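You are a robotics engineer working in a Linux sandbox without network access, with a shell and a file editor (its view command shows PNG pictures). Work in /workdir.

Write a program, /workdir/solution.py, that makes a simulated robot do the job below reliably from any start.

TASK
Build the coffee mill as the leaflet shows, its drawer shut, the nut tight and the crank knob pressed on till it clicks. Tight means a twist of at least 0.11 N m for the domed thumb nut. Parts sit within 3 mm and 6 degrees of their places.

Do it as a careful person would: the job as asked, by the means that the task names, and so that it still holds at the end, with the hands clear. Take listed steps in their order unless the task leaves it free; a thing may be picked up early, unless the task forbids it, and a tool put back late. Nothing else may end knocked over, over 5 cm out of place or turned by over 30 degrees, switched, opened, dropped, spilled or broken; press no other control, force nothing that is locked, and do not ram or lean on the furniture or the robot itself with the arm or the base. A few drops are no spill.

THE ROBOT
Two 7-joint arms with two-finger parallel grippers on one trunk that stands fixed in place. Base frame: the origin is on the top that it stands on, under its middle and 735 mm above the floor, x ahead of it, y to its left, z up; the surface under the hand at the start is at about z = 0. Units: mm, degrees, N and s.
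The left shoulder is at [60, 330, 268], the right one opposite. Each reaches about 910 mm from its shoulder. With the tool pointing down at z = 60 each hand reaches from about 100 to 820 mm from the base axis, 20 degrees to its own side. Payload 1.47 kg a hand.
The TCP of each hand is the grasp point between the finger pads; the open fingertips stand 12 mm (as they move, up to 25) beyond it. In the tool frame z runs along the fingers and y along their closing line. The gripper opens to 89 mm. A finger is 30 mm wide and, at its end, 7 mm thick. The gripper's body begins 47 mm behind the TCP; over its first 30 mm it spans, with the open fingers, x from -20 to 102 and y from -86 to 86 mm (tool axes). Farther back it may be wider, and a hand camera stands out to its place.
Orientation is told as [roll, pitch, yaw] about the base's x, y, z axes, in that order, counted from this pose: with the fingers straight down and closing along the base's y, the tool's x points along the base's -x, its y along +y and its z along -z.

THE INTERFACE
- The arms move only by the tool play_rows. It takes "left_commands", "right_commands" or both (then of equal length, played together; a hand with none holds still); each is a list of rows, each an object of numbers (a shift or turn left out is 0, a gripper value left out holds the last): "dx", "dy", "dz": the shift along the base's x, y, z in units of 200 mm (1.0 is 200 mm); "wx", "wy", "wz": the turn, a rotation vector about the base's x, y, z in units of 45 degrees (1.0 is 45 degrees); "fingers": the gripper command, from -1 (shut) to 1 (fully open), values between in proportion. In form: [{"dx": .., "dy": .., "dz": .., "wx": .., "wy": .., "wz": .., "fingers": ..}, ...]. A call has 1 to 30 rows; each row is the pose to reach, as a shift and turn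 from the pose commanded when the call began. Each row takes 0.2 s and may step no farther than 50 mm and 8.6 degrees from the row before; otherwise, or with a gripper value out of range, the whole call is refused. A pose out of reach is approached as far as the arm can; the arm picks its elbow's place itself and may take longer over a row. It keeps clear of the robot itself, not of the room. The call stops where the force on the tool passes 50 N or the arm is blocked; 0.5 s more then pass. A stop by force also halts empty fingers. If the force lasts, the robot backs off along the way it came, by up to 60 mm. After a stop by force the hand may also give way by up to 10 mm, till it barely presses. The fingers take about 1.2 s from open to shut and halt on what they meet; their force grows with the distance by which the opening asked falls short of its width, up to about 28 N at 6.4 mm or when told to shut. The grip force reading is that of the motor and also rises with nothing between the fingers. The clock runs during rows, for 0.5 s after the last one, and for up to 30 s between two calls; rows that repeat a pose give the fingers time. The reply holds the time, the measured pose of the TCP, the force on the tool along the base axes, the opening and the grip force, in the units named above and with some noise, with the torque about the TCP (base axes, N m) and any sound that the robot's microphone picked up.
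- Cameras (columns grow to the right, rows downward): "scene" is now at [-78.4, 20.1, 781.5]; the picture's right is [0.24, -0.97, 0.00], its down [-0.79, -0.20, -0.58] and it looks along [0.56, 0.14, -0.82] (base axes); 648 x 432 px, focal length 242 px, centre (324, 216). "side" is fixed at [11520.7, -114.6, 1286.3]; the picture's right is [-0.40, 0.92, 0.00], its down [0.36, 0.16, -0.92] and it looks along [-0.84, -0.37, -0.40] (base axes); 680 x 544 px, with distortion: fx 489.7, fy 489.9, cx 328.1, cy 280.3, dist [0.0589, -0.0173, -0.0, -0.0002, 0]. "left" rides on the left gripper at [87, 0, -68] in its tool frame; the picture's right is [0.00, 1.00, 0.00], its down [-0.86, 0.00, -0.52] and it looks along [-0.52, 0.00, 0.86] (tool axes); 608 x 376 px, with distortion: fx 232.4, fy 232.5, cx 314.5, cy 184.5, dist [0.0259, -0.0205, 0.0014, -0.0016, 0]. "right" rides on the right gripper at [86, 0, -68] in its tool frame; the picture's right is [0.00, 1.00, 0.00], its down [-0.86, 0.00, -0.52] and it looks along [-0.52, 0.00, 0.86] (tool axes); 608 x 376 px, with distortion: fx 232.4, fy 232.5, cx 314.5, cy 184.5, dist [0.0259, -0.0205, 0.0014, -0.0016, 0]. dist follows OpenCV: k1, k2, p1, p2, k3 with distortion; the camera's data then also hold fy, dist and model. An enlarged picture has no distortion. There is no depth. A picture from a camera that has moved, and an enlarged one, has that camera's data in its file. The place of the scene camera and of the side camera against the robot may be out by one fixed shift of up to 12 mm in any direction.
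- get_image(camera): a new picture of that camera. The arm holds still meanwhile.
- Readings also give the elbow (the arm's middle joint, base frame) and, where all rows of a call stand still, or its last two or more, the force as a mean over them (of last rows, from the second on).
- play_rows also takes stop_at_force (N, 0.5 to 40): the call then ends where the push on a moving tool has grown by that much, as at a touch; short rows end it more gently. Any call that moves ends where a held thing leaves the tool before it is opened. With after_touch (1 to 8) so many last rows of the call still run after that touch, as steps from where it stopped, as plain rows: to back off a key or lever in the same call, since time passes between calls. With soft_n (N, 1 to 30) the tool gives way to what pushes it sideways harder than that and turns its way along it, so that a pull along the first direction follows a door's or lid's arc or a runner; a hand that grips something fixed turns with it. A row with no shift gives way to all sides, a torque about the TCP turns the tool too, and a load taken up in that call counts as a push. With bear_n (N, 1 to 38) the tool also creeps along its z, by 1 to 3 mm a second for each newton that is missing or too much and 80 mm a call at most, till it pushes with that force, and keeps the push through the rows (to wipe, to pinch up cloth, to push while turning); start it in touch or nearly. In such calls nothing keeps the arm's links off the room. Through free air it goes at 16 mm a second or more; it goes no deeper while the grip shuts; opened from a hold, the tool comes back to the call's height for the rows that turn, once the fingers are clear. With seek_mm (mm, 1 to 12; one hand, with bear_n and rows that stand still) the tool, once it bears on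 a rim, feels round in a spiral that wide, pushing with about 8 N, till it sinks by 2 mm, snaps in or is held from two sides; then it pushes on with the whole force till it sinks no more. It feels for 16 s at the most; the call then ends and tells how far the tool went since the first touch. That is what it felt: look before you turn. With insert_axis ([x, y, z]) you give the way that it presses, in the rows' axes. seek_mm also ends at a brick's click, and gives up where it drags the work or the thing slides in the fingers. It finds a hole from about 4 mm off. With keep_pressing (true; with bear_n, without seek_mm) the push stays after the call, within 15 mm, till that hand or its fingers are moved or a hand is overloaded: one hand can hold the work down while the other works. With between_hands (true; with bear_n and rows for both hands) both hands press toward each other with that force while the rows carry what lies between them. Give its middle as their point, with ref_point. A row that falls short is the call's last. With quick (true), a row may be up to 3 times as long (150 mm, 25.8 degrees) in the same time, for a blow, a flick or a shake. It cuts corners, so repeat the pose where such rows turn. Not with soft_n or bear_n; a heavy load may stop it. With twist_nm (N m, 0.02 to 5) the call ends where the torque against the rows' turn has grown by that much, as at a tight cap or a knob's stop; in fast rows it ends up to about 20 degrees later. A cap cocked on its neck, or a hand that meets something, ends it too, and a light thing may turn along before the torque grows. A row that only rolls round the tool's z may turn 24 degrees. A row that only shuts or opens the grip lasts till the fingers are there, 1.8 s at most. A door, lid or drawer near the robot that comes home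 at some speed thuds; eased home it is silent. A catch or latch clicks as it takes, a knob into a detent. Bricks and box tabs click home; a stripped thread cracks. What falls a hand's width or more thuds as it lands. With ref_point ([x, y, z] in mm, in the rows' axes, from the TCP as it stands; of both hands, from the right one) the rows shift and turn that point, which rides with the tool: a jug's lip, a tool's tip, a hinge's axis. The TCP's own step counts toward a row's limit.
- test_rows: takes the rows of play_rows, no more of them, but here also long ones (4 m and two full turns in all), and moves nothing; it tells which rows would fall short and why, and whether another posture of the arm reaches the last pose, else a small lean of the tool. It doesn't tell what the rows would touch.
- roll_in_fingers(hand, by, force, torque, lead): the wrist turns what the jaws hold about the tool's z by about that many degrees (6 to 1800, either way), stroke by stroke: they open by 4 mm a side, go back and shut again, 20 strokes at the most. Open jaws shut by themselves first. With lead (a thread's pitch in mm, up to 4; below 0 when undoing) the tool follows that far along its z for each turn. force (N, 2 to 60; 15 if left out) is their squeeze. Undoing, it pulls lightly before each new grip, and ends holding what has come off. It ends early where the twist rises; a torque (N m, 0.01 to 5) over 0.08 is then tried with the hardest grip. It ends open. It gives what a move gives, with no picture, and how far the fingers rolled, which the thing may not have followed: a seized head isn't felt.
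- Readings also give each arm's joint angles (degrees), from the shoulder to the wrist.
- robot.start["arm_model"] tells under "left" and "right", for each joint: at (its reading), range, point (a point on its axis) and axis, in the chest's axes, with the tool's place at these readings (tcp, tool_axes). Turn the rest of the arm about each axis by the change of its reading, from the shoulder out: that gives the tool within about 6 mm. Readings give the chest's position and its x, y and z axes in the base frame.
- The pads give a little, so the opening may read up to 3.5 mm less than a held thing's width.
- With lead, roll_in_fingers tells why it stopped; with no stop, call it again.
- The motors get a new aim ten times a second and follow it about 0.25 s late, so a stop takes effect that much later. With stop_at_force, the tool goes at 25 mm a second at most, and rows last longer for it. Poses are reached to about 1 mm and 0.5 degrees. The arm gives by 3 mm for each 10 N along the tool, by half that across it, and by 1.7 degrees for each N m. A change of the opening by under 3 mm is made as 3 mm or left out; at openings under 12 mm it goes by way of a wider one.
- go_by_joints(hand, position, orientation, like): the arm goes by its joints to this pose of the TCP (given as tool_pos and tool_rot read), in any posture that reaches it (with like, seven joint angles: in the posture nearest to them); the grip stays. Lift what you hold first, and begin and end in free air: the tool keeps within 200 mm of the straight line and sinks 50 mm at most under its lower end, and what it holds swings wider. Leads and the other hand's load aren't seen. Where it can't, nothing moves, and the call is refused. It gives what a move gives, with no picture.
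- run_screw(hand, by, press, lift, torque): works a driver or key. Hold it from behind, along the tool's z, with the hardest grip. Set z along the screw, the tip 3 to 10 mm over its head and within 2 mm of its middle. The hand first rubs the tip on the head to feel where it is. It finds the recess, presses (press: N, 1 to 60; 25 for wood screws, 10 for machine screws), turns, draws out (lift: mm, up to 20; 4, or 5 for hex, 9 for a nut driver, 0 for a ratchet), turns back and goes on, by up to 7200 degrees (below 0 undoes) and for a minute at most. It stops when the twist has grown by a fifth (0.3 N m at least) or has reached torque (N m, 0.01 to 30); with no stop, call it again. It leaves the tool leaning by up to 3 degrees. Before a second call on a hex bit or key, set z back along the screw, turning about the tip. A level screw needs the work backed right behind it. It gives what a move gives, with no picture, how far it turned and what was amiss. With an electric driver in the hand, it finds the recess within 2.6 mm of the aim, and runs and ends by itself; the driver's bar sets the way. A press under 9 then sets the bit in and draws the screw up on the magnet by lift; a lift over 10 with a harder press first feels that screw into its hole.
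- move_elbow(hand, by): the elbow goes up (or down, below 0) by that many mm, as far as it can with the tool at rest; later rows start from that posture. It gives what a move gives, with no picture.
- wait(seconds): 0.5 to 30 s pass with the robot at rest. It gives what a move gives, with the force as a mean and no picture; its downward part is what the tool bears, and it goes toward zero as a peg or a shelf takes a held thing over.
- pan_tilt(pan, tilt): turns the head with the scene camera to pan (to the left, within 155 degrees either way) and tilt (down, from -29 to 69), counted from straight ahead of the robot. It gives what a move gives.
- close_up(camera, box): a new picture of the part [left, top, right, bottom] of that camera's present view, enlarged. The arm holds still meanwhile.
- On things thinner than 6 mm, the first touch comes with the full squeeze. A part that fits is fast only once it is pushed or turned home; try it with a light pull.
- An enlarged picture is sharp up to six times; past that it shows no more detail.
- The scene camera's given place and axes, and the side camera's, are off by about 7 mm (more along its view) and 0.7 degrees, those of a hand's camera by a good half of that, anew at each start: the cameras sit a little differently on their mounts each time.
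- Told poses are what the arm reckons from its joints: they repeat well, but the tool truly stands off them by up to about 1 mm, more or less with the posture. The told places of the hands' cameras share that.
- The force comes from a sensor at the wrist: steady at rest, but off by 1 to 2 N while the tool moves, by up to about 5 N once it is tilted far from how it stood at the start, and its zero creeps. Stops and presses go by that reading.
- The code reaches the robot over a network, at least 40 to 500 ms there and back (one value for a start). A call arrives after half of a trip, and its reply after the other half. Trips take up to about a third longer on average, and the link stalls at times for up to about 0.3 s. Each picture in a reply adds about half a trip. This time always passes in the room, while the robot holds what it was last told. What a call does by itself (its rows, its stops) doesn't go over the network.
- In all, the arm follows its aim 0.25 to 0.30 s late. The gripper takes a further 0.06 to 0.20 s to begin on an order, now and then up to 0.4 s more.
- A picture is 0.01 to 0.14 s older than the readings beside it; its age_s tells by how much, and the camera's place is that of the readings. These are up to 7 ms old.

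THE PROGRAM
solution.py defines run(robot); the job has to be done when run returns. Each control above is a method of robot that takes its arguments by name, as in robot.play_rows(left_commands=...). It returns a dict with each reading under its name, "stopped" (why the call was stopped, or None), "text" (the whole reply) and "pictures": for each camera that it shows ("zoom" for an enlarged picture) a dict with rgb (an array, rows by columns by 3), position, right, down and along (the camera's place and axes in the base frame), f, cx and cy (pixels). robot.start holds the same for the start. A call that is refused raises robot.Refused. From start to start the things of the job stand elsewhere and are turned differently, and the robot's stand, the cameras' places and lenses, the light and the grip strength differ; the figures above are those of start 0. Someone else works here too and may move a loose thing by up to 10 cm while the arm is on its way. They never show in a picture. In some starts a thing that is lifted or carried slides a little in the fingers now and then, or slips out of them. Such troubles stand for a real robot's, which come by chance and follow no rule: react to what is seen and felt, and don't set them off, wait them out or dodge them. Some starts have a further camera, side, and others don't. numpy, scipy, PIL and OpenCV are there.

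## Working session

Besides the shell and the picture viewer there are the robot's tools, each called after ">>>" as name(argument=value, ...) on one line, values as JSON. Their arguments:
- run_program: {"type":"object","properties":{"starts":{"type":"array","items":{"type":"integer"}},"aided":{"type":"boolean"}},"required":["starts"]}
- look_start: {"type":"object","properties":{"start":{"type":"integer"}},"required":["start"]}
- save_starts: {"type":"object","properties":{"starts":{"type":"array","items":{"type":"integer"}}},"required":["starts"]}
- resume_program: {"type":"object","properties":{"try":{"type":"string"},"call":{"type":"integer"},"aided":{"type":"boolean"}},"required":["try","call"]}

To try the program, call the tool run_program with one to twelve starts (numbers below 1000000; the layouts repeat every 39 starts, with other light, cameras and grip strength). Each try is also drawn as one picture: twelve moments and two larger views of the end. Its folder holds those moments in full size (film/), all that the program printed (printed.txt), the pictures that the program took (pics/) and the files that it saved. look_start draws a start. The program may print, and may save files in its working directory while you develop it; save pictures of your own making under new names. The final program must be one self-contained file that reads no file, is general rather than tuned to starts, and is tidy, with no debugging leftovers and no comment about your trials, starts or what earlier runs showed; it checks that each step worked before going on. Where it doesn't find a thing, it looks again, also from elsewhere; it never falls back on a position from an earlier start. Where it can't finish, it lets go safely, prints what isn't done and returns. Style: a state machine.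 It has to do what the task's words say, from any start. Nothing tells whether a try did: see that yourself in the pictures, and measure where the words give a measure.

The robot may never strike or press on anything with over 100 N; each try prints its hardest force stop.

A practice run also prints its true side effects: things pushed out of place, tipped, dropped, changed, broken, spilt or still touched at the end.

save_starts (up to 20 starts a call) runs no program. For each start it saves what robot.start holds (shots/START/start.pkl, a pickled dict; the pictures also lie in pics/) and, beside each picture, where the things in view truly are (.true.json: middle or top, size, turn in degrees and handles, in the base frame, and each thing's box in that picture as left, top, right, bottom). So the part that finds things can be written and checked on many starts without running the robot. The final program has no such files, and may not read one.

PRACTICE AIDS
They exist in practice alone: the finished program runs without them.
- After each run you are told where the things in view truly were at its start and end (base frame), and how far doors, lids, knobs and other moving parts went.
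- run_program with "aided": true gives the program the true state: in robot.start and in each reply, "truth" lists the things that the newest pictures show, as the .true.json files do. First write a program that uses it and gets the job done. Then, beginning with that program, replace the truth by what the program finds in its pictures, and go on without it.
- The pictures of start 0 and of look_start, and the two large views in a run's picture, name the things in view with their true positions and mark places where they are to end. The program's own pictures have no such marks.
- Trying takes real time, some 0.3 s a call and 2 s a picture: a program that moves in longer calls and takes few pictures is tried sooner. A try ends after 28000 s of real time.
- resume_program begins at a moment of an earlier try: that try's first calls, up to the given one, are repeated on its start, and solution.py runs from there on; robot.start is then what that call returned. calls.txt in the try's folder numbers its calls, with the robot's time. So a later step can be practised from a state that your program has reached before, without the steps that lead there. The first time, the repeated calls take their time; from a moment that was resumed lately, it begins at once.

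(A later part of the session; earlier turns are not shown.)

```bash
cd /workdir && ls && wc -l src/*.py && ls runs* 2>/dev/null | tail -20; ls -d */ ; cat src/i_job.py
```

```text
__pycache__
data
dev
pics
runs
shots
solution.py
src
start0
tools_truth.py
   114 src/a_base.py
   173 src/b_arm.py
   140 src/c_shapes.py
   183 src/d_kit.py
   168 src/e_plan.py
   301 src/f_vision.py
   193 src/g_grasp.py
   231 src/h_look.py
   571 src/i_job.py
  2074 total
043_start73
043_start74
043_start75
043_start76
043_start77
043_start78
043_start79
043_start80
044_start391
044_start394
044_start397
044_start400
044_start403
044_start406
044_start409
044_start412
044_start415
044_start418
044_start421
044_start424
__pycache__/
data/
dev/
pics/
runs/
shots/
src/
start0/


# ---------------------------------------------------------------- the job

class State(Enum):
    FIND_BOARD = auto()
    FIND_CASE = auto()
    SURVEY = auto()
    CHOOSE = auto()
    LOCATE = auto()
    PLAN = auto()
    PICK = auto()
    SET_ASIDE = auto()
    ALIGN = auto()
    INSERT = auto()
    CHECK = auto()
    SHUT = auto()
    TIGHTEN = auto()
    CLICK = auto()
    AIM = auto()
    RECOVER = auto()
    FINISH = auto()


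STEPS = {'put in the drawer': 'drawer', 'shut the drawer': State.SHUT, 'set in the spindle': 'spindle',
         'put on the cone burr': 'cone', 'put on the ring burr': 'ring burr', 'put on the hopper': 'hopper',
         'put on the lid': 'lid', 'put on the setting ring': 'setting ring', 'put on the crank': 'crank',
         'put on the nut': 'nut', 'tighten the nut': State.TIGHTEN, 'put on the knob': 'knob',
         'click the knob home': State.CLICK, 'see that the drawer is still shut': State.SHUT,
         'turn the crank as the leaflet shows': State.AIM}
MOST_ATTEMPTS = 10
STATIONS = [(x, -120, 0) for x in (-255, 0, 255)]
FAR_STATIONS = [(-330, 60, 0), (330, 60, 0), (-130, -300, 0), (130, -300, 0), (-400, -260, 0), (400, -260, 0)]
PECKS = [(0, 0), (1, 0), (-1, 0), (0, 0.9), (0, -0.9), (2, 0), (-2, 0), (1.2, 1.1), (-1.2, -1.1), (1.2, -1.1),
         (-1.2, 1.1), (3.2, 0), (-3.2, 0), (0, 1.9), (0, -1.9), (2.5, 1.2), (2.5, -1.2)]
TWIST = 0.17
THREAD_DEPTH = 6.0
CLICKED_HEIGHT = 43.7
SPINDLE_PLAY = 0.8


class Job:
    """The state machine. Each state has a method of its name, which returns the next state."""

    def __init__(self, robot):
        self.robot, self.bench = robot, Bench(table=np.eye(4))
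        self.hands = [Hand(robot, side, self.bench) for side in ('left', 'right')]
        self.hand, self.helper = self.hands
        self.eye = self.planner = self.task = self.part = self.trouble = None
        self.todo, self.tries, self.is_surveyed = list(STEPS), Counter(), False
        self.built, self.last_seen, self.exits = {}, {}, {}

    def run(self, state=State.FIND_BOARD):
        while state:
            try:
                state = getattr(self, state.name.lower())()
            except Trouble as trouble:
                self.trouble = trouble
                print(f'{state.name}: {trouble}')
                state = None if state is State.FINISH else self.again(State.RECOVER)
        print('Not done: ' + '; '.join(self.todo) if self.todo else 'The coffee mill is built.')

    @property
    def attempts(self):
        """How often the present step has been begun anew."""
        return self.tries[self.todo[0]]

    def again(self, state):
        """Counts one more attempt at the present step; gives the state, or FINISH after too many."""
        self.tries[self.todo[0]] += 1
        return state if self.attempts <= MOST_ATTEMPTS else State.FINISH

    # ------------------------------------------------------------ what is known

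    def place_case(self, pose):
        self.bench.update({name: pose @ on_case for name, on_case in self.built.items()}, case=pose)

    def fix(self, name, pose):
        """Notes a part as built in."""
        self.bench[name], self.built[name] = pose, inverse(self.bench['case']) @ pose

    def forget(self, name):
        if name in self.bench:
            self.last_seen[name] = middle_of(name, self.bench.pop(name))
        self.built.pop(name, None)

    def home(self, name):
        """Where the part belongs. The crank goes on pointing at the robot, where the other hand can hold it."""
        pose = self.bench['case'] @ PARTS[name].seat.pose
        if name == 'crank':
            return placed(spun(180 * Z), pose[:3, 3])
        if name == 'knob':
            return self.bench['crank'] @ inverse(PARTS['crank'].seat.pose) @ PARTS[name].seat.pose
        return pose

    def least_agreement(self):
        """What a measurement of the part has to reach to be trusted; the more attempts have failed, the less."""
        return max(PARTS[self.part].clarity - 0.1 * (self.attempts // 3), 0.45)

    def see_case(self):
        """Measures the case from where the hand is, if it shows from there."""
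        if self.eye.sees_case():
            pose, agreement = self.eye.case(8, 4)
            if agreement < 0.5:
                raise CaseMoved('the case is not where it was')
            self.place_case(pose)

    def see_spindle(self):
        pose, agreement = self.eye.spindle(self.home('spindle'), 6.5)
        if agreement < 0.4:
            raise Trouble('the spindle is not seen in the case')
        self.fix('spindle', pose)

    def level_crank(self):
        return placed(spun(heading(self.bench['crank'][:3, 0]) * Z), self.home('crank')[:3, 3])

    def see_crank(self):
        """Measures the crank on the spindle, and moves what rides on it along."""
        for turn in (9, 180):
            pose, agreement = self.eye.crank(self.level_crank(), turn, 'tighten the nut' in self.todo)
            if agreement > 0.5:
                self.turn_crank(pose)
                return
        raise Trouble('the crank is not seen on the spindle')

    def turn_crank(self, pose):
        change = pose @ inverse(self.bench['crank'])
        for name in self.built.keys() & {'crank', 'nut', 'knob'}:
            self.fix(name, change @ self.bench[name])

    def view_mill(self, point, distance, direction):
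        """Looks at this point of the case's frame, along this direction of it."""
        case = self.bench['case']
        self.hand.face(carry(case, point), distance, case[:3, :3] @ direction)
        self.see_case()

    def view_crank(self):
        self.view_mill(SPINDLE_TIP + 70 * Z, 240, (0.3 * np.sin(self.attempts), 0.2, -1))
        self.see_crank()

    def see_seated(self, name, sunk=0.0):
        """Looks at a part on the mill, from up to three sides. Gives how far it stands out of its home, or None."""
        seat = PARTS[name].seat
        middle = carry(inverse(self.bench['case']), middle_of(name, self.home(name)))
        for x, y in ((0, 1), (0.8, 0.6), (-0.8, 0.6)):
            self.view_mill(middle + 50 * seat.is_level * seat.back, 230, (x, y, -1.2 if seat.is_level else -0.55))
            home = shifted(self.home(name), -sunk * Z)
            pose, agreement = self.eye.seated(name, home)
            if agreement > 0.62:
                self.fix(name, pose)
                return carry(inverse(home), pose[:3, 3]) @ seat.back
        return None

    # ------------------------------------------------------------ moves in tight places

    def reach_in(self, hand, pose, gap, slack=2.0):
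        """Goes from the stand-off to the pose, with the fingers open and ready to stop at a touch."""
        self.exits[hand] = pose @ frame(-STAND_OFF * Z)
        hand.move(self.exits[hand], gap=gap)
        if hand.feel(pose, 5, 5) and norm(hand.pose[:3, 3] - pose[:3, 3]) > slack:
            raise Trouble('the fingers met something on their way in')

    def let_go(self, hand, gap):
        hand.load = None
        hand.grip(gap)
        self.exits[hand] = hand.goal @ frame(-STAND_OFF * Z)
        self.back_out(hand)

    def back_out(self, hand):
        if hand in self.exits:
            hand.move(self.exits.pop(hand), step=25)

    def from_above(self, point, gap, names, turn=0.0):
        """The best upright tool pose with the fingertips at this point, that can also roll on by `turn`."""
        poses = np.array([placed(pointing_down(yaw), point + finger_reach(gap) * Z) for yaw in range(0, 360, 10)])
        joints, _ = self.hand.chain.upright(poses)
        return self.hand.choose(poses, gap + 14, names, np.abs(joints[:, 6] - turn / 2) / 10)

    # ------------------------------------------------------------ states that look

    def find_board(self):
        for hand in self.hands:
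            hand.park()
        for pan, tilt in ((0, 53), (20, 48), (-20, 48), (0, 62), (0, 40)):
            self.robot.pan_tilt(pan=pan, tilt=tilt)
            data = self.robot.get_image(camera='scene')['pictures']['scene']
            pose = np.eye(4)
            pose[:3] = np.column_stack([data[key] for key in ('right', 'down', 'along', 'position')])
            board, match = find_board(Picture(data, pose))
            if match > 0.3:
                self.bench.update({name: board @ on_board for name, on_board in ON_BOARD.items()})
                self.hand, self.helper = self.hands[::1 if self.bench['case'][1, 3] > 0 else -1]
                self.eye, self.planner = Eye(self.hand), Planner(self.hand, self.built)
                return State.FIND_CASE
        raise Trouble('the board is not in view')

    def find_case(self):
        for direction in ((0, 0.3, -1), (0.5, 0.3, -1), (-0.5, 0.3, -1)):
            case = self.bench['case']
            self.hand.face(carry(case, CASE_HEIGHT * Z), 330, case[:3, :3] @ direction)
            if not self.eye.is_calibrated and not self.eye.calibrate():
                continue
            for reach, turn in ((30, 6), (120, 44)):
                pose, agreement = self.eye.case(reach, turn)
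                if agreement > 0.55:
                    self.place_case(pose)
                    return State.CHOOSE if self.is_surveyed else State.SURVEY
        raise CaseMoved('the case was not found')

    def survey(self):
        """Finds the loose parts. The board is set by the case while that stands in its place."""
        board = self.bench['case'] @ inverse(ON_BOARD['case'])
        if norm((board - self.bench['board'])[:3, 3]) < 30 and norm(turn_between(board, self.bench['board'])) < 5:
            self.bench.update({name: board @ on_board for name, on_board in ON_BOARD.items()})
        self.last_seen = self.eye.survey([self.eye.overview(point) for point in carry(self.bench['board'], STATIONS)])
        self.is_surveyed = True
        return State.CHOOSE

    def locate(self):
        """Looks for one part, in any attitude: first where it was last seen, then everywhere."""
        name = self.part
        self.forget(name)
        near = self.last_seen.pop(name, self.bench['case'][:3, 3]) * (1, 1, 0)
        points = [point for group in (STATIONS, FAR_STATIONS)
                  for point in sorted(carry(self.bench['board'], group), key=lambda point: norm(point - near))]
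        best, most = None, 0.55
        for point, may_lean in [(near, False), (near, True)] + [(point, self.attempts > 2) for point in points]:
            with suppress(Trouble):
                pose, agreement = self.eye.find(name, point, may_lean)
                if agreement > most:
                    best, most = pose, agreement
            if most > (PARTS[name].clarity + 0.74) / 2:
                break
        if best is None:
            self.tries[self.todo[0]] += 2
            raise Trouble(f'the {name} was not found')
        self.bench[name] = best
        return State.PLAN

    # ------------------------------------------------------------ states that move a part

    def choose(self):
        if not self.todo:
            return State.FINISH
        step = STEPS[self.todo[0]]
        return step if isinstance(step, State) else State.PLAN

    def step_done(self):
        print('Done:', self.todo.pop(0))
        return State.CHOOSE

    def plan(self):
        """Takes the next part to the mill if it can; else it first moves that part, or one that is in the way."""
        self.part = name = STEPS[self.todo[0]]
        if name in self.built:
            return State.CHECK
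        for self.part in (name, *self.last_seen):
            if self.part not in self.bench:
                return State.LOCATE
        self.task, tried = self.planner.to_mill(name, self.home(name)) or self.planner.aside(name), {name}
        while self.task and set(self.task.blockers) - tried:
            blocker = next(other for other in self.task.blockers if other not in tried)
            tried.add(blocker)
            self.task = self.planner.aside(blocker) or self.task
        if not self.task:
            self.forget(name)
            raise Trouble(f'no grasp was found for the {name}')
        self.part = self.task.name
        return State.PICK

    def pick(self):
        hand, task, name = self.hand, self.task, self.part
        planned = self.bench[name] @ task.grasp
        hand.grip(task.opening)
        hand.travel(planned @ frame(-STAND_OFF * Z))
        pose, agreement = self.eye.loose(name, self.bench[name], 8)
        if agreement < self.least_agreement():
            self.forget(name)
            raise Trouble(f'the {name} is not as it was seen')
        if PARTS[name].is_round:
            pose = pose @ spun(turn_between(pose, self.bench[name]) @ pose[:3, 2] * Z)
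        self.bench[name], grasp = pose, pose @ task.grasp
        if norm(grasp[:3, 3] - planned[:3, 3]) > 10 or norm(turn_between(planned, grasp)) > 8:
            raise Trouble(f'the {name} lies otherwise than it seemed')
        self.forget(name)
        self.planner.failed.append(grasp)
        self.reach_in(hand, grasp, task.opening)
        hand.settle(grasp, 1.0)
        hand.grip(0)
        if not max(0.45 * task.width, task.width - (5 if task.is_final else 15)) < hand.gap < task.width + 3:
            raise Trouble(f'the fingers closed to {hand.gap} mm on the {name}')
        self.planner.failed.pop()
        hand.load, hand.load_pose, hand.load_gap = name, inverse(grasp) @ pose, hand.gap
        self.exits[hand] = hand.lifted(grasp)
        if hand.feel(self.exits[hand], 5, 5):
            hand.feel(grasp, 5)
            self.let_go(hand, task.opening)
            raise Trouble(f'the {name} is caught on something')
        del self.exits[hand]
        return State.ALIGN if task.is_final else State.SET_ASIDE

    def see_load(self):
        pose, agreement = self.eye.load()
        if agreement < self.least_agreement() - 0.1:
            raise Trouble(f'the {self.part} is not seen well in the fingers')
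        self.hand.load_pose = pose

    def set_aside(self, height=45):
        hand, place = self.hand, self.task.place
        tool = shifted(place @ inverse(hand.load_pose), height * Z)
        hand.travel(tool)
        self.exits[hand] = tool
        hand.feel(shifted(tool, -(height + 6) * Z), 3, 2.5)
        self.bench[hand.load] = place
        self.let_go(hand, self.task.opening)
        return State.LOCATE

    def tool_for(self, height):
        """The tool pose that has the held part this far before its home, in line with its guide."""
        name, seat, home = self.part, PARTS[self.part].seat, self.home(self.part)
        pose = placed(self.task.place, home[:3, 3]) if PARTS[name].is_round else home
        if seat.guide == 'spindle':
            off_axis = (carry(self.bench['spindle'], SPINDLE_TIP - 5 * Z) - home[:3, 3]) * (1, 1, 0)
            share = np.interp(height, (self.task.lift + 8, seat.entry - 18), (0, 1)) if seat.centred else 1
            pose = shifted(pose, share * off_axis)
        if seat.guide == 'crank':
            pose = shifted(pose, (carry(self.bench['crank'], PIN_TIP) - home[:3, 3]) * (1, 1, 0))
        if name == 'crank':
            pose = pose @ spun(wrapped(heading(self.bench['spindle'][:3, 0]), 90) * Z)
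        return shifted(pose, height * self.way_out()) @ inverse(self.hand.load_pose)

    def way_out(self):
        return self.bench['case'][:3, :3] @ PARTS[self.part].seat.back

    def height_left(self):
        return (self.hand.pose - self.tool_for(0))[:3, 3] @ self.way_out()

    def align(self):
        """Measures the held part and its guide from where the camera sees both; brings the part before the guide."""
        hand, seat = self.hand, PARTS[self.part].seat
        hover = self.tool_for(seat.arrive)
        eye = (hover @ self.eye.mount)[:3, 3]
        forward = unit((hover[:3, 3] - eye) * (1, 1, 0))
        axes = forward, np.cross(forward, Z), Z
        shifts = grid(np.arange(-160, 121, 20), np.arange(-120, 121, 40), (0, 30, 70, 120)) @ axes
        poses = np.array([shifted(hover, shift) for shift in shifts])
        slant = from_vertical(eye + shifts - carry(self.bench[seat.guide], LANDMARKS[seat.guide]).mean(0))
        costs = 150 * (1 - self.eye.share_in_view(poses, seat.guide)) + 0.5 * slant + 0.1 * norm(shifts)
        costs += hand.toll(*hand.chain.upright(poses))
        hand.travel(*poses[np.argsort(costs)[:4]])
        self.see_load()
        self.see_case()
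        if seat.guide == 'spindle':
            self.see_spindle()
        if seat.guide == 'crank':
            self.see_crank()
        hand.travel(self.tool_for(seat.arrive))
        return State.INSERT

    def insert(self):
        """Feels the part into its home; where it catches, it draws back a little and tries to the side."""
        hand, seat, lift, out = self.hand, PARTS[self.part].seat, self.task.lift, self.way_out()
        self.exits[hand] = self.tool_for(seat.arrive)
        across = hand.goal[:3, 1] - (hand.goal[:3, 1] @ out) * out
        sides = np.array([np.cross(unit(across), out), unit(across)])
        sides[0] *= np.sign(sides[0, 2]) if seat.is_level else 1
        if hand.feel(self.tool_for(seat.entry + 5), 5, 5):
            raise Trouble(f'the {self.part} met something above its place')
        centre, caught_at, pecks = np.zeros(3), seat.entry + 2, list(PECKS)
        enough = lift + 2 if lift else seat.past
        while pecks:
            offset = centre + pecks.pop(0) @ sides
            start, end = caught_at + 3, lift if lift else -4
            heights = np.linspace(start, end, int((start - end) / 2) + 1)
            way = [shifted(self.tool_for(height), offset) for height in heights]
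            hand.settle(way[0], 0.6 if start < seat.entry else 1.4)
            touched = hand.play(way[1:], stop_at_force=4)
            if touched and seat.is_level and enough < self.height_left() < caught_at - 1.5:
                touched = hand.feel(way[-1], 4, 2)
            height = self.height_left()
            if not touched or height < min(enough, caught_at - 1.5):
                break
            hand.move(shifted(hand.goal, 3 * out))
            if height < caught_at - 4:
                centre, pecks = offset, PECKS[1:]
            caught_at = height
        else:
            raise Trouble(f'the {self.part} caught {caught_at:.0f} mm before its place')
        home = shifted(hand.goal @ hand.load_pose, -height * out)
        if self.part == 'crank':
            turn = wrapped(180 - heading(home[:3, 0])) * Z
            hand.move(*(turned_about(hand.goal, home[:3, 3], share * turn) for share in np.linspace(0, 1, 9)[1:]))
            home = turned_about(home, home[:3, 3], turn)
        self.fix(self.part, shifted(home, height * out) if seat.is_level else home)
        self.let_go(hand, self.task.opening)
        return State.CHECK

    def check(self):
        """Sees whether the part sits in its place; if not, it is a loose part again."""
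        name, seat = self.part, PARTS[self.part].seat
        allowed = seat.let_go[1] + 8 if seat.is_level else 12 if name == 'knob' else 3.5
        stands_out = self.see_seated(name)
        if stands_out is None:
            self.forget(name)
            raise Trouble(f'the {name} is not seen on the mill')
        if stands_out > allowed:
            del self.built[name]
            raise Trouble(f'the {name} has not gone home')
        return self.step_done()

    # ------------------------------------------------------------ states that fasten

    def shut(self):
        """Pushes the drawer by its knob, with the closed hand leaning outward, till a picture shows it home."""
        hand, stands_out = self.hand, self.see_seated('drawer')
        if stands_out is None:
            raise Trouble('the drawer is not seen in the case')
        if stands_out < 2.3:
            return self.step_done()
        home = self.home('drawer')
        out = -home[:3, 1]
        tips = placed(pointing_down(heading(out) + 180, 18), carry(home, DRAWER_KNOB - 10 * Z))
        end = tips @ frame((15, 0, -finger_reach(0)))
        start = shifted(end, (stands_out + 10) * out)
        hand.grip(0)
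        hand.travel(start @ frame(-STAND_OFF * Z))
        self.reach_in(hand, start, 0)
        if not hand.feel(shifted(end, min(stands_out, 12) * out), 4):
            hand.feel(shifted(end, -3 * out), 3, 1.5)
        self.fix('drawer', home)
        hand.move(shifted(hand.goal, 12 * out))
        self.let_go(hand, 40)
        return self.again(State.SHUT)

    def over_nut(self, turn=0.0):
        """Brings the open fingers round the nut."""
        rest = self.bench.keys() - {'nut'}
        pose = self.from_above(self.bench['nut'][:3, 3] + 4 * Z, 22, rest, turn)
        self.hand.grip(40)
        self.hand.travel(pose @ frame(-STAND_OFF * Z))
        return pose

    def tighten(self):
        """One hand holds the crank's end as a loose fork, the other rolls the nut down."""
        hand, helper = self.hand, self.helper
        self.view_crank()
        hand.park()
        crank = self.bench['crank']
        end = carry(crank, (CRANK_ARM + 2, 0, 0))
        forks = np.array([placed(pointing_down(heading(crank[:3, 0]) + 180 + yaw, tilt), end) @ frame(-8 * Z)
                          for yaw in range(-30, 31, 10) for tilt in (52, 62, 72)])
        fork = helper.choose(forks, 50, None, norm(turn_between(forks[10], forks)) / 6)
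        helper.grip(50)
        helper.travel(fork @ frame(-STAND_OFF * Z))
        self.reach_in(helper, fork, 50)
        helper.grip(23)
        self.bench['other hand'] = helper.pose
        self.reach_in(hand, self.over_nut(), 40)
        for _ in range(6):
            hand.roll(1800, force=15, torque=TWIST, lead=1)
            if 'rose to the torque' in hand.text:
                break
        else:
            raise Trouble('the nut does not get tight')
        self.fix('crank', self.level_crank())
        self.fix('nut', shifted(self.home('nut'), -THREAD_DEPTH * Z))
        self.release_crank()
        stands_out = self.see_seated('nut', THREAD_DEPTH)
        if stands_out is None or stands_out > THREAD_DEPTH / 2:
            raise Trouble('the nut is not seen down on the crank')
        return self.step_done()

    def release_crank(self):
        self.hand.grip(40)
        self.back_out(self.hand)
        self.hand.park()
        self.bench.pop('other hand', None)
        self.let_go(self.helper, 50)
        self.helper.park()

    def click(self):
        """Squeezes the knob and the crank's end together, so that the loose case takes no force."""
        hand = self.hand
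        self.view_crank()
        middle = carry(self.bench['crank'], PIN_TIP) * (1, 1, 0) + (self.home('crank')[2, 3] + CLICKED_HEIGHT / 2) * Z
        poses = np.array([placed(pointing_down(yaw, 90) @ spun(side * Z), middle) @ frame(-8 * Z)
                          for yaw in range(0, 360, 10) for side in (-90, 90)])
        pose = hand.choose(poses, 80)
        hand.grip(80)
        hand.travel(pose @ frame(-STAND_OFF * Z))
        self.reach_in(hand, pose, 80)
        hand.grip(50)
        hand.grip(0)
        clicked = 'snap' in hand.text or 'click' in hand.text or abs(hand.gap - CLICKED_HEIGHT) < 0.5
        is_missing = hand.gap < CLICKED_HEIGHT - 5
        self.let_go(hand, 80)
        if is_missing:
            self.forget('knob')
            self.todo.insert(0, 'put on the knob')
            raise Trouble('the knob is not on its pin')
        if not clicked:
            raise Trouble('the knob did not click')
        return self.step_done()

    def aim(self):
        """Takes the tight nut, turns the crank till it points along the case's x, and sets the spindle upright."""
        hand = self.hand
        self.view_crank()
        case, crank = self.bench['case'], self.bench['crank']
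        turn = wrapped(heading(case[:3, 0]) - heading(crank[:3, 0]) + 90) - 90
        lean = (crank - case)[:3, 3] * (1, 1, 0)
        if max(abs(turn), norm(lean)) < 1.1 + 0.3 * self.attempts:
            return self.step_done()
        nut = self.over_nut(turn)
        self.reach_in(hand, nut, 40)
        hand.grip(0)
        hand.move(*(turned_about(nut, nut[:3, 3], share * turn * Z) for share in (1 / 3, 2 / 3, 1)))
        hand.settle(shifted(hand.goal, -lean - SPINDLE_PLAY * case[:3, 0]), 0.6)
        self.turn_crank(shifted(turned_about(crank, nut[:3, 3], turn * Z), -lean))
        self.let_go(hand, 40)
        return self.again(State.AIM)

    # ------------------------------------------------------------ states that clear up

    def free_hands(self):
        if self.helper in self.exits:
            self.release_crank()
        if self.hand in self.exits and not self.hand.load:
            self.hand.grip(min(self.hand.gap + 10, FULL_GAP))
        self.back_out(self.hand)

    def recover(self):
        """Gets the hands free, and goes on from what is known."""
        hand = self.hand
        if 'case' not in self.bench:
            return State.FIND_BOARD
        if isinstance(self.trouble, Slipped):
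            self.last_seen[hand.load], hand.load = hand.pose[:3, 3], None
            hand.grip(self.task.opening)
            self.back_out(hand)
            near_home = norm((self.last_seen[self.part] - self.home(self.part)[:3, 3])[:2]) < 50
            return State.CHECK if self.task.is_final and near_home else State.LOCATE
        self.free_hands()
        if hand.load:
            self.task.setbacks += 1
            if self.task.is_final and self.task.setbacks < 3 and not isinstance(self.trouble, (CaseMoved, Twisted)):
                return State.ALIGN
            self.put_down()
        return State.FIND_CASE if isinstance(self.trouble, CaseMoved) else State.CHOOSE

    def put_down(self):
        """Sets the held part on a free spot, with the hand tilted as it was when it took it."""
        hand, task = self.hand, self.task
        turn, spots = placed(task.origin @ task.grasp @ hand.load_pose, (0, 0, 0)), self.planner.free_spots(hand.load)
        spot = spots[task.setbacks % len(spots)]
        places = np.array([resting(SHAPES[hand.load], spin @ turn, spot, BOARD_HEIGHT) for spin in SPINS])
        tool = hand.choose(places @ inverse(hand.load_pose), task.opening, self.bench.keys() - set(GROUND))
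        task.place = tool @ hand.load_pose
        self.set_aside(100)
        self.forget(task.name)

    def finish(self):
        """Puts down what is still held and takes the hands away."""
        self.free_hands()
        if self.hand.load:
            self.put_down()
        self.hand.park()


def run(robot):
    Job(robot).run()
```

```bash
cd /workdir && cat src/a_base.py src/b_arm.py src/c_shapes.py
```

```text
"""Builds the coffee mill of the leaflet with one arm, its hand camera and the head camera."""
import itertools
from collections import Counter
from contextlib import suppress
from dataclasses import dataclass
from enum import Enum, auto
from functools import cache, cached_property

import cv2
import numpy as np
from scipy import ndimage, sparse
from scipy.spatial.transform import Rotation

# ---------------------------------------------------------------- poses (4 x 4, mm and degrees)

X, Y, Z = np.eye(3)
TOOL_DOWN = np.diag([-1.0, 1.0, -1.0, 1.0])


class Trouble(Exception):
    """A step did not work; the state machine looks again and decides what to do."""


class Slipped(Trouble):
    """The held part has left the fingers."""


class Twisted(Trouble):
    """The held part has taken another attitude in the fingers."""


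class Refused(Trouble):
    """The robot would not make a move."""


class CaseMoved(Trouble):
    """The case is not where it was."""


def frame(at=(0, 0, 0), turn=(0, 0, 0)):
    pose = np.eye(4)
    pose[:3, :3] = Rotation.from_rotvec(np.array(turn, float), degrees=True).as_matrix()
    pose[:3, 3] = at
    return pose


def spun(turn):
    return frame(turn=turn)


def over(axis, *angles):
    return [spun(angle * axis) for angle in angles]


def turned_about(pose, point, turn):
    return frame(point, turn) @ frame(-np.array(point)) @ pose


def placed(pose, at):
    pose = pose.copy()
    pose[:3, 3] = at
    return pose


def shifted(pose, by):
    return placed(pose, pose[:3, 3] + by)


def inverse(pose):
    return np.linalg.inv(pose)


def carry(pose, points):
    return np.asarray(points, float) @ np.swapaxes(pose[..., :3, :3], -1, -2) + (
        pose[:3, 3] if pose.ndim == 2 else pose[:, None, :3, 3])


def turn_between(start, end):
    return Rotation.from_matrix(end[..., :3, :3] @ np.swapaxes(start[..., :3, :3], -1, -2)).as_rotvec(degrees=True)


def blend(start, end, share):
    turned = spun(share * turn_between(start, end)) @ start
    return placed(turned, start[:3, 3] + share * (end[:3, 3] - start[:3, 3]))


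def norm(vectors):
    return np.linalg.norm(vectors, axis=-1)


def unit(vectors):
    return vectors / (norm(vectors)[..., None] + 1e-12)


def heading(vector):
    return np.degrees(np.arctan2(vector[..., 1], vector[..., 0]))


def wrapped(angle, period=360):
    return (angle + period / 2) % period - period / 2


def from_vertical(direction):
    return np.degrees(np.arccos(np.clip(unit(direction)[..., 2], -1, 1)))


def pointing_down(yaw, tilt=0.0, roll=0.0):
    """Tool axes. A positive tilt lowers the hand camera, a roll lowers one finger."""
    return spun(yaw * Z) @ spun(-tilt * Y) @ spun(roll * X) @ TOOL_DOWN


def line(start, end, step=45.0, turn_step=8.0):
    count = int(max(norm(end[:3, 3] - start[:3, 3]) / step, norm(turn_between(start, end)) / turn_step)) + 1
    return [blend(start, end, (i + 1) / count) for i in range(count)]


# ---------------------------------------------------------------- the arm

FULL_GAP = 89.0
CAMERA_IN_TOOL = np.array([[0, -0.8565, -0.5162, 86.7], [1, 0, 0, 0], [0, -0.5162, 0.8565, -68], [0, 0, 0, 1]])


def finger_reach(gap):
    """How far the fingertips stand beyond the TCP at this opening."""
    return np.sqrt(55 ** 2 - (gap / 2 - 9) ** 2) - 30.04


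class Chain:
    """Kinematics of one arm, for many postures at once."""

    def __init__(self, model, chest):
        self.zero = np.array(model['at'])
        self.limits = np.array(model['range']).T
        self.points = np.array(model['point']) + chest
        self.axes = unit(np.array(model['axis']))
        self.tool = frame(np.array(model['tcp']) + chest, Rotation.from_matrix(
            np.array(model['tool_axes']).T).as_rotvec(degrees=True))
        self.shoulder = self.points[0]

    def forward(self, joints):
        """Tool poses, and a point on and the direction of each joint's axis."""
        moved = np.tile(np.eye(4), (len(joints), 1, 1))
        points, axes = [], []
        for point, axis, angle in zip(self.points, self.axes, np.radians(joints - self.zero).T):
            points.append(moved[:, :3, :3] @ point + moved[:, :3, 3])
            axes.append(moved[:, :3, :3] @ axis)
            cross = np.cross(np.eye(3), axis)
            link = np.tile(np.eye(4), (len(joints), 1, 1))
            sin, cos = np.sin(angle)[:, None, None], np.cos(angle)[:, None, None]
            link[:, :3, :3] += sin * cross + (1 - cos) * (cross @ cross)
            link[:, :3, 3] = point - link[:, :3, :3] @ point
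            moved = moved @ link
        return moved @ self.tool, np.stack(points, 1), np.stack(axes, 1)

    def solve(self, targets, joints, rounds=30):
        """Joint angles near the given ones, with the elbow's swing kept, and whether they reach the targets."""
        joints = np.array(joints, float)
        for _ in range(rounds):
            tools, points, axes = self.forward(joints)
            miss = np.hstack([targets[:, :3, 3] - tools[:, :3, 3], 3.5 * turn_between(tools, targets)])
            if np.abs(miss).max() < 0.05:
                break
            rates = np.concatenate([np.cross(axes, tools[:, None, :3, 3] - points), 200 * axes], 2)
            rates[:, 2] = 0
            pull = np.linalg.solve(np.swapaxes(rates, 1, 2) @ rates + 30 * np.eye(6), miss[..., None])
            change = np.degrees(rates @ pull)[..., 0]
            joints += change * np.minimum(1, 25 / (np.abs(change).max(1, keepdims=True) + 1e-9))
            joints[:, :6] = np.clip(joints[:, :6], *self.limits[:, :6])
        return joints, np.abs(miss).max(1) < 0.5

    def upright(self, targets):
        """The postures with the elbow up and the wrist unflipped."""
        joints = np.tile([0.0, 10, 0, 100, 0, 70, 0], (len(targets), 1))
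        wrist = targets[:, :3, 3] - 247 * targets[:, :3, 2] - self.shoulder
        joints[:, 0] = heading(wrist) * self.axes[0, 2]
        tools, _, axes = self.forward(joints)
        joints[:, 6] = (turn_between(tools, targets) * axes[:, 6]).sum(1)
        joints, reached = self.solve(targets, joints)
        joints[:, 6] = wrapped(joints[:, 6])
        return joints, reached

    def slack(self, joints):
        """Degrees left to the nearest joint limit or to a stretched elbow or wrist."""
        to_limit = np.minimum(joints - self.limits[0], self.limits[1] - joints).min(1)
        return np.minimum(to_limit, np.minimum(joints[:, 3] - 22, joints[:, 5] - 10))


class Arm:
    """One arm, moved by absolute poses. `goal` follows the pose that was last commanded. `load` names the part that it
    holds, at `load_pose` in the tool frame and with the opening `load_gap`."""

    def __init__(self, robot, side):
        self.robot, self.side = robot, side
        self.load = self.load_pose = self.load_gap = None
        self.chain = Chain(robot.start['arm_model'][side], np.array(robot.start['chest position']))
        self.read(robot.start)
        self.goal = self.pose

    def read(self, reply):
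        angles = Rotation.from_euler('xyz', reply[self.side + '_tool_rot'], degrees=True)
        self.pose = frame(reply[self.side + '_tool_pos'], angles.as_rotvec(degrees=True)) @ TOOL_DOWN
        self.joints = np.array(reply[self.side + '_joint angles'])
        self.gap = reply[self.side + '_finger_gap']
        self.text = reply['text']

    def call(self, control, **arguments):
        try:
            reply = getattr(self.robot, control)(**arguments)
        except self.robot.Refused as refusal:
            raise Refused(f'{control} was refused: {refusal}')
        self.read(reply)
        stopped = reply['stopped'] or ''
        if self.load and self.gap < self.load_gap - 5:
            self.read(self.robot.wait(seconds=2))
        if self.load and ('left the tool' in stopped or self.gap < min(self.load_gap / 2, 2.5)):
            self.goal = self.pose
            raise Slipped(f'the {self.load} slipped out of the fingers')
        if self.load and abs(self.gap - self.load_gap) > 5:
            self.goal, self.load_gap = self.pose, self.gap
            raise Twisted(f'the {self.load} twisted in the fingers')
        return stopped

    def give_up_goal(self, reason):
        self.goal = self.pose
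        raise Trouble(reason)

    def play(self, poses, gap=None, **options):
        """Runs through the poses; tells whether a touch or a twist ended that early."""
        for first in range(0, len(poses), 30):
            batch, rows = poses[first:first + 30], []
            for pose in batch:
                values = np.r_[(pose[:3, 3] - self.goal[:3, 3]) / 200, turn_between(self.goal, pose) / 45]
                rows.append(dict(zip(('dx', 'dy', 'dz', 'wx', 'wy', 'wz'), values.tolist())))
                if gap is not None:
                    rows[-1]['fingers'] = float(np.clip(2 * gap / FULL_GAP - 1, -1, 1))
            stopped = self.call('play_rows', **{self.side + '_commands': rows}, **options)
            if 'as much as was asked' in stopped:
                way = [pose for ends in zip([self.goal] + batch, batch) for pose in line(*ends, 0.2, 0.2)]
                self.goal = min(way, key=self.distance_to)
                return True
            if 'left the tool' in stopped:
                self.goal = self.pose
                return self.move(poses[-1], gap=gap, **options)
            if stopped:
                self.give_up_goal(stopped)
            self.goal = batch[-1]
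            if 'out of reach' in self.text and self.distance_to(self.goal) > 3:
                self.give_up_goal('a pose was out of reach')
        return False

    def distance_to(self, pose):
        return norm(pose[:3, 3] - self.pose[:3, 3]) + norm(turn_between(self.pose, pose))

    def move(self, *targets, step=45.0, **options):
        poses = [pose for ends in zip((self.goal,) + targets, targets) for pose in line(*ends, step)]
        return self.play(poses, **options)

    def feel(self, target, force, step=4.0):
        """Goes toward the target; tells whether something was touched on the way."""
        return self.move(target, step=step, stop_at_force=force)

    def settle(self, target, swing=1.6):
        """Arrives with a fading shake, which frees the joints from their friction."""
        way = target[:3, 3] - self.chain.shoulder
        across = unit(np.cross(Z, way))
        shake = swing * (across + np.cross(across, Z) + 0.6 * Z)
        poses = [shifted(target, share * shake) for share in (1, -0.8, 0.55, -0.3, 0)]
        self.play(line(self.goal, poses[0]) + poses[1:])

    def grip(self, gap):
        self.play([self.goal], gap)

    def rest(self):
        self.call('wait', seconds=0.5)

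    def roll(self, by, **options):
        """Turns what lies between the fingers, stroke by stroke."""
        self.call('roll_in_fingers', hand=self.side, by=by, **options)
        self.goal = self.pose

    def swing(self, target, joints):
        angles = Rotation.from_matrix((spun(0.01 * (X + Y)) @ target @ TOOL_DOWN)[:3, :3]).as_euler('xyz', degrees=True)
        stopped = self.call('go_by_joints', hand=self.side, position=target[:3, 3].tolist(),
                            orientation=angles.tolist(), like=joints.tolist())
        if stopped or self.distance_to(target) > 5:
            self.give_up_goal(stopped or 'a pose was out of reach')
        self.goal = target


# ---------------------------------------------------------------- shapes

def box_distance(points, half):
    beyond = np.abs(points) - half
    return norm(np.maximum(beyond, 0)) + np.minimum(beyond.max(-1), 0)


class Block:
    faces = np.array([[0, 2, 3, 1], [4, 5, 7, 6], [0, 1, 5, 4], [2, 6, 7, 3], [0, 4, 6, 2], [1, 3, 7, 5]])

    def __init__(self, xs, ys, zs, pose=np.eye(4)):
        self.pose = pose @ frame(np.mean([xs, ys, zs], 1))
        self.half = np.ptp([xs, ys, zs], axis=1) / 2
        self.corners = carry(self.pose, self.half * np.array(list(itertools.product((-1, 1), repeat=3)))[:, ::-1])

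    def distance(self, points):
        return box_distance(carry(inverse(self.pose), points), self.half)


class Turned:
    """A body of revolution about z; its profile of (radius, height) runs counterclockwise."""

    def __init__(self, profile, pose=np.eye(4), sides=32):
        self.pose, self.profile = pose, np.array(profile, float)
        angles = np.arange(sides) * 2 * np.pi / sides
        rings = [(max(radius, 1e-3), z) for radius, z in profile]
        self.corners = carry(pose, [(r * np.cos(angle), r * np.sin(angle), z) for r, z in rings for angle in angles])
        mesh = np.arange(len(self.corners)).reshape(-1, sides)
        faces = np.stack([mesh, np.roll(mesh, -1, 1), np.roll(mesh, (-1, -1), (0, 1)), np.roll(mesh, -1, 0)], -1)
        self.faces = (faces if profile[0][0] else faces[:-1]).reshape(-1, 4)

    def distance(self, points):
        local = carry(inverse(self.pose), points)
        offset = np.c_[norm(local[:, :2]) + 1e-6, local[:, 2] + 1e-6][:, None] - self.profile
        run = np.roll(self.profile, -1, 0) - self.profile
        share = np.clip((offset * run).sum(2) / (run * run).sum(1), 0, 1)
        level = offset[..., 1] / (run[:, 1] + 1e-12)
        crossings = ((level >= 0) & (level < 1) & (level * run[:, 0] > offset[..., 0])).sum(1)
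        return norm(offset - share[..., None] * run).min(1) * np.where(crossings % 2, -1, 1)


class Shape:
    """A union of solids, with samples along its edges and over its skin."""

    def __init__(self, *solids, spacing=2.0):
        self.solids, self.sketches = solids, {}
        self.corners = np.vstack([solid.corners for solid in solids])
        firsts = np.cumsum([0] + [len(solid.corners) for solid in solids])
        faces = np.vstack([solid.faces + first for solid, first in zip(solids, firsts)])
        self.middle = (self.corners.max(0) + self.corners.min(0)) / 2
        self.half = self.corners.max(0) - self.middle
        self.radius = norm(self.corners - self.middle).max()
        self.triangles = self.corners[np.vstack([faces[:, :3], faces[:, [0, 2, 3]]])]
        quads = self.corners[faces]
        areas = np.cross(quads[:, 2] - quads[:, 0], quads[:, 3] - quads[:, 1]) / 2
        self.sample_edges(faces, unit(areas), spacing)
        chance = np.random.default_rng(0)
        a, b, c, d = quads[chance.choice(len(quads), 200, p=norm(areas) / norm(areas).sum())].transpose(1, 0, 2)
        u, v = chance.random((2, 200, 1))
        self.skin = (1 - v) * ((1 - u) * a + u * b) + v * ((1 - u) * d + u * c)

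    def sample_edges(self, faces, normals, spacing):
        owners, samples = {}, []
        for face, normal in zip(faces, normals):
            for ends in zip(face, np.roll(face, -1)):
                owners.setdefault(tuple(sorted(ends)), []).append(normal)
        for (first, last), pair in owners.items():
            run = self.corners[last] - self.corners[first]
            count = int(np.ceil((norm(run) - 0.05) / spacing))
            samples += [(self.corners[first] + (i + 0.5) / count * run, run / count, *pair) for i in range(count)]
        points, runs, left, right = np.array(samples).transpose(1, 0, 2)
        in_corner = self.distance(points + 0.3 * (left + right)) < 0
        aside = 0.3 * (left - right)
        in_seam = np.minimum(self.distance(points + aside), self.distance(points - aside)) < 0
        real = in_corner | ~in_seam | ((left * right).sum(1) > 0.1)
        self.points, self.runs, self.left, self.right = points[real], runs[real], left[real], right[real]

    def distance(self, points):
        return np.min([solid.distance(points) for solid in self.solids], 0)

    def hides(self, eye, points):
        """Which of the points lie behind the shape."""
        fans, rays = self.triangles - eye, points - eye
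        sides = np.cross(np.roll(fans, -1, 1), np.roll(fans, -2, 1))
        volume = (fans[:, 0] * sides[:, 0]).sum(1)
        facing = volume < -1e-6
        shares = (sides[facing] / volume[facing, None, None]) @ rays.T
        return ((shares.min(1) >= 0) & (shares.sum(1) > 1 + 0.5 / norm(rays))).any(0)

    def outline(self, eye):
        """The samples of the silhouette and of the sharp edges that this eye sees, and the edges' runs there."""
        left, right = (((eye - self.points) * normals).sum(1) > 0 for normals in (self.left, self.right))
        sharp = (self.left * self.right).sum(1) < 0.75
        shown = np.flatnonzero((left != right) | (sharp & left))
        shown = shown[~self.hides(eye, self.points[shown])]
        return self.points[shown], self.runs[shown]

    def sketch(self, eye):
        """A thinned outline, remembered for about this direction of view."""
        direction = tuple(np.round(6 * unit(eye - self.middle)))
        if direction not in self.sketches:
            points, runs = self.outline(self.middle + 400 * unit(np.array(direction)))
            every = np.linspace(0, len(points) - 1, min(len(points), 70)).astype(int)
            self.sketches[direction] = points[every], runs[every]
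        return self.sketches[direction]


FINGER_BALLS = np.array(
    [(x, 3.5, -back, 3.5) for x in (-11.5, -5.75, 0, 5.75, 11.5) for back in (3.5, 10, 18, 27, 35)]
    + [(x, 8, -back, 6) for x in (-2, 2) for back in (17, 27, 38)]
    + [(0, out, -back, 10) for out, back in ((9, 46), (23, 55), (39, 62))])
BODY_BALLS = np.array(
    [(x, y, -61, 14) for x in (-13, 0, 13) for y in (-29, -7, 7, 29)]
    + [(x, side * y, -92, radius) for x, y, radius in ((0, 14, 33), (-44, 12, 24)) for side in (-1, 1)]
    + [(0, 0, -125, 44), (0, 0, -165, 48), (45, 0, -101, 10), (62, 0, -91, 10), (92, 0, -76, 23)])


def hand_balls(poses, gaps):
    """The centres and radii of balls that fill the gripper and its camera, at each pose and opening."""
    gaps = np.broadcast_to(gaps, len(poses))[:, None, None]
    finger = FINGER_BALLS[:, :3] + gaps / 2 * Y + finger_reach(gaps) * Z
    body = np.broadcast_to(BODY_BALLS[:, :3], (len(poses), len(BODY_BALLS), 3))
    radii = np.r_[FINGER_BALLS[:, 3], FINGER_BALLS[:, 3], BODY_BALLS[:, 3]]
    return carry(poses, np.hstack([finger, finger * (1, -1, 1), body])), radii


def fingertips(gap, grow=0.0):
    """The solids of the two fingertips, as the camera sees them."""
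    sizes = ((14.7, 0, 2.1, 2.3), (15.6, 2.1, 7.1, 2.55), (7.3, 7.1, 14.1, 11.4))
    return [Block((-half - grow, half + grow), (gap / 2 + inner - grow / 2, gap / 2 + outer + grow),
                  (finger_reach(gap) - 39, finger_reach(gap) - short + grow), spun(turn * Z))
            for half, inner, outer, short in sizes for turn in (0, 180)]


def gripper_screen(gap):
    links = [Block((-12, 12), (min(gap / 2, gap / 4 + 7), gap / 2 + 50), (-46, finger_reach(gap) - 39), side)
             for side in over(Z, 0, 180)]
    return Shape(*fingertips(gap, 0.8), *links, Block((-20, 20), (-80, 80), (-110, -46)), spacing=100)
```

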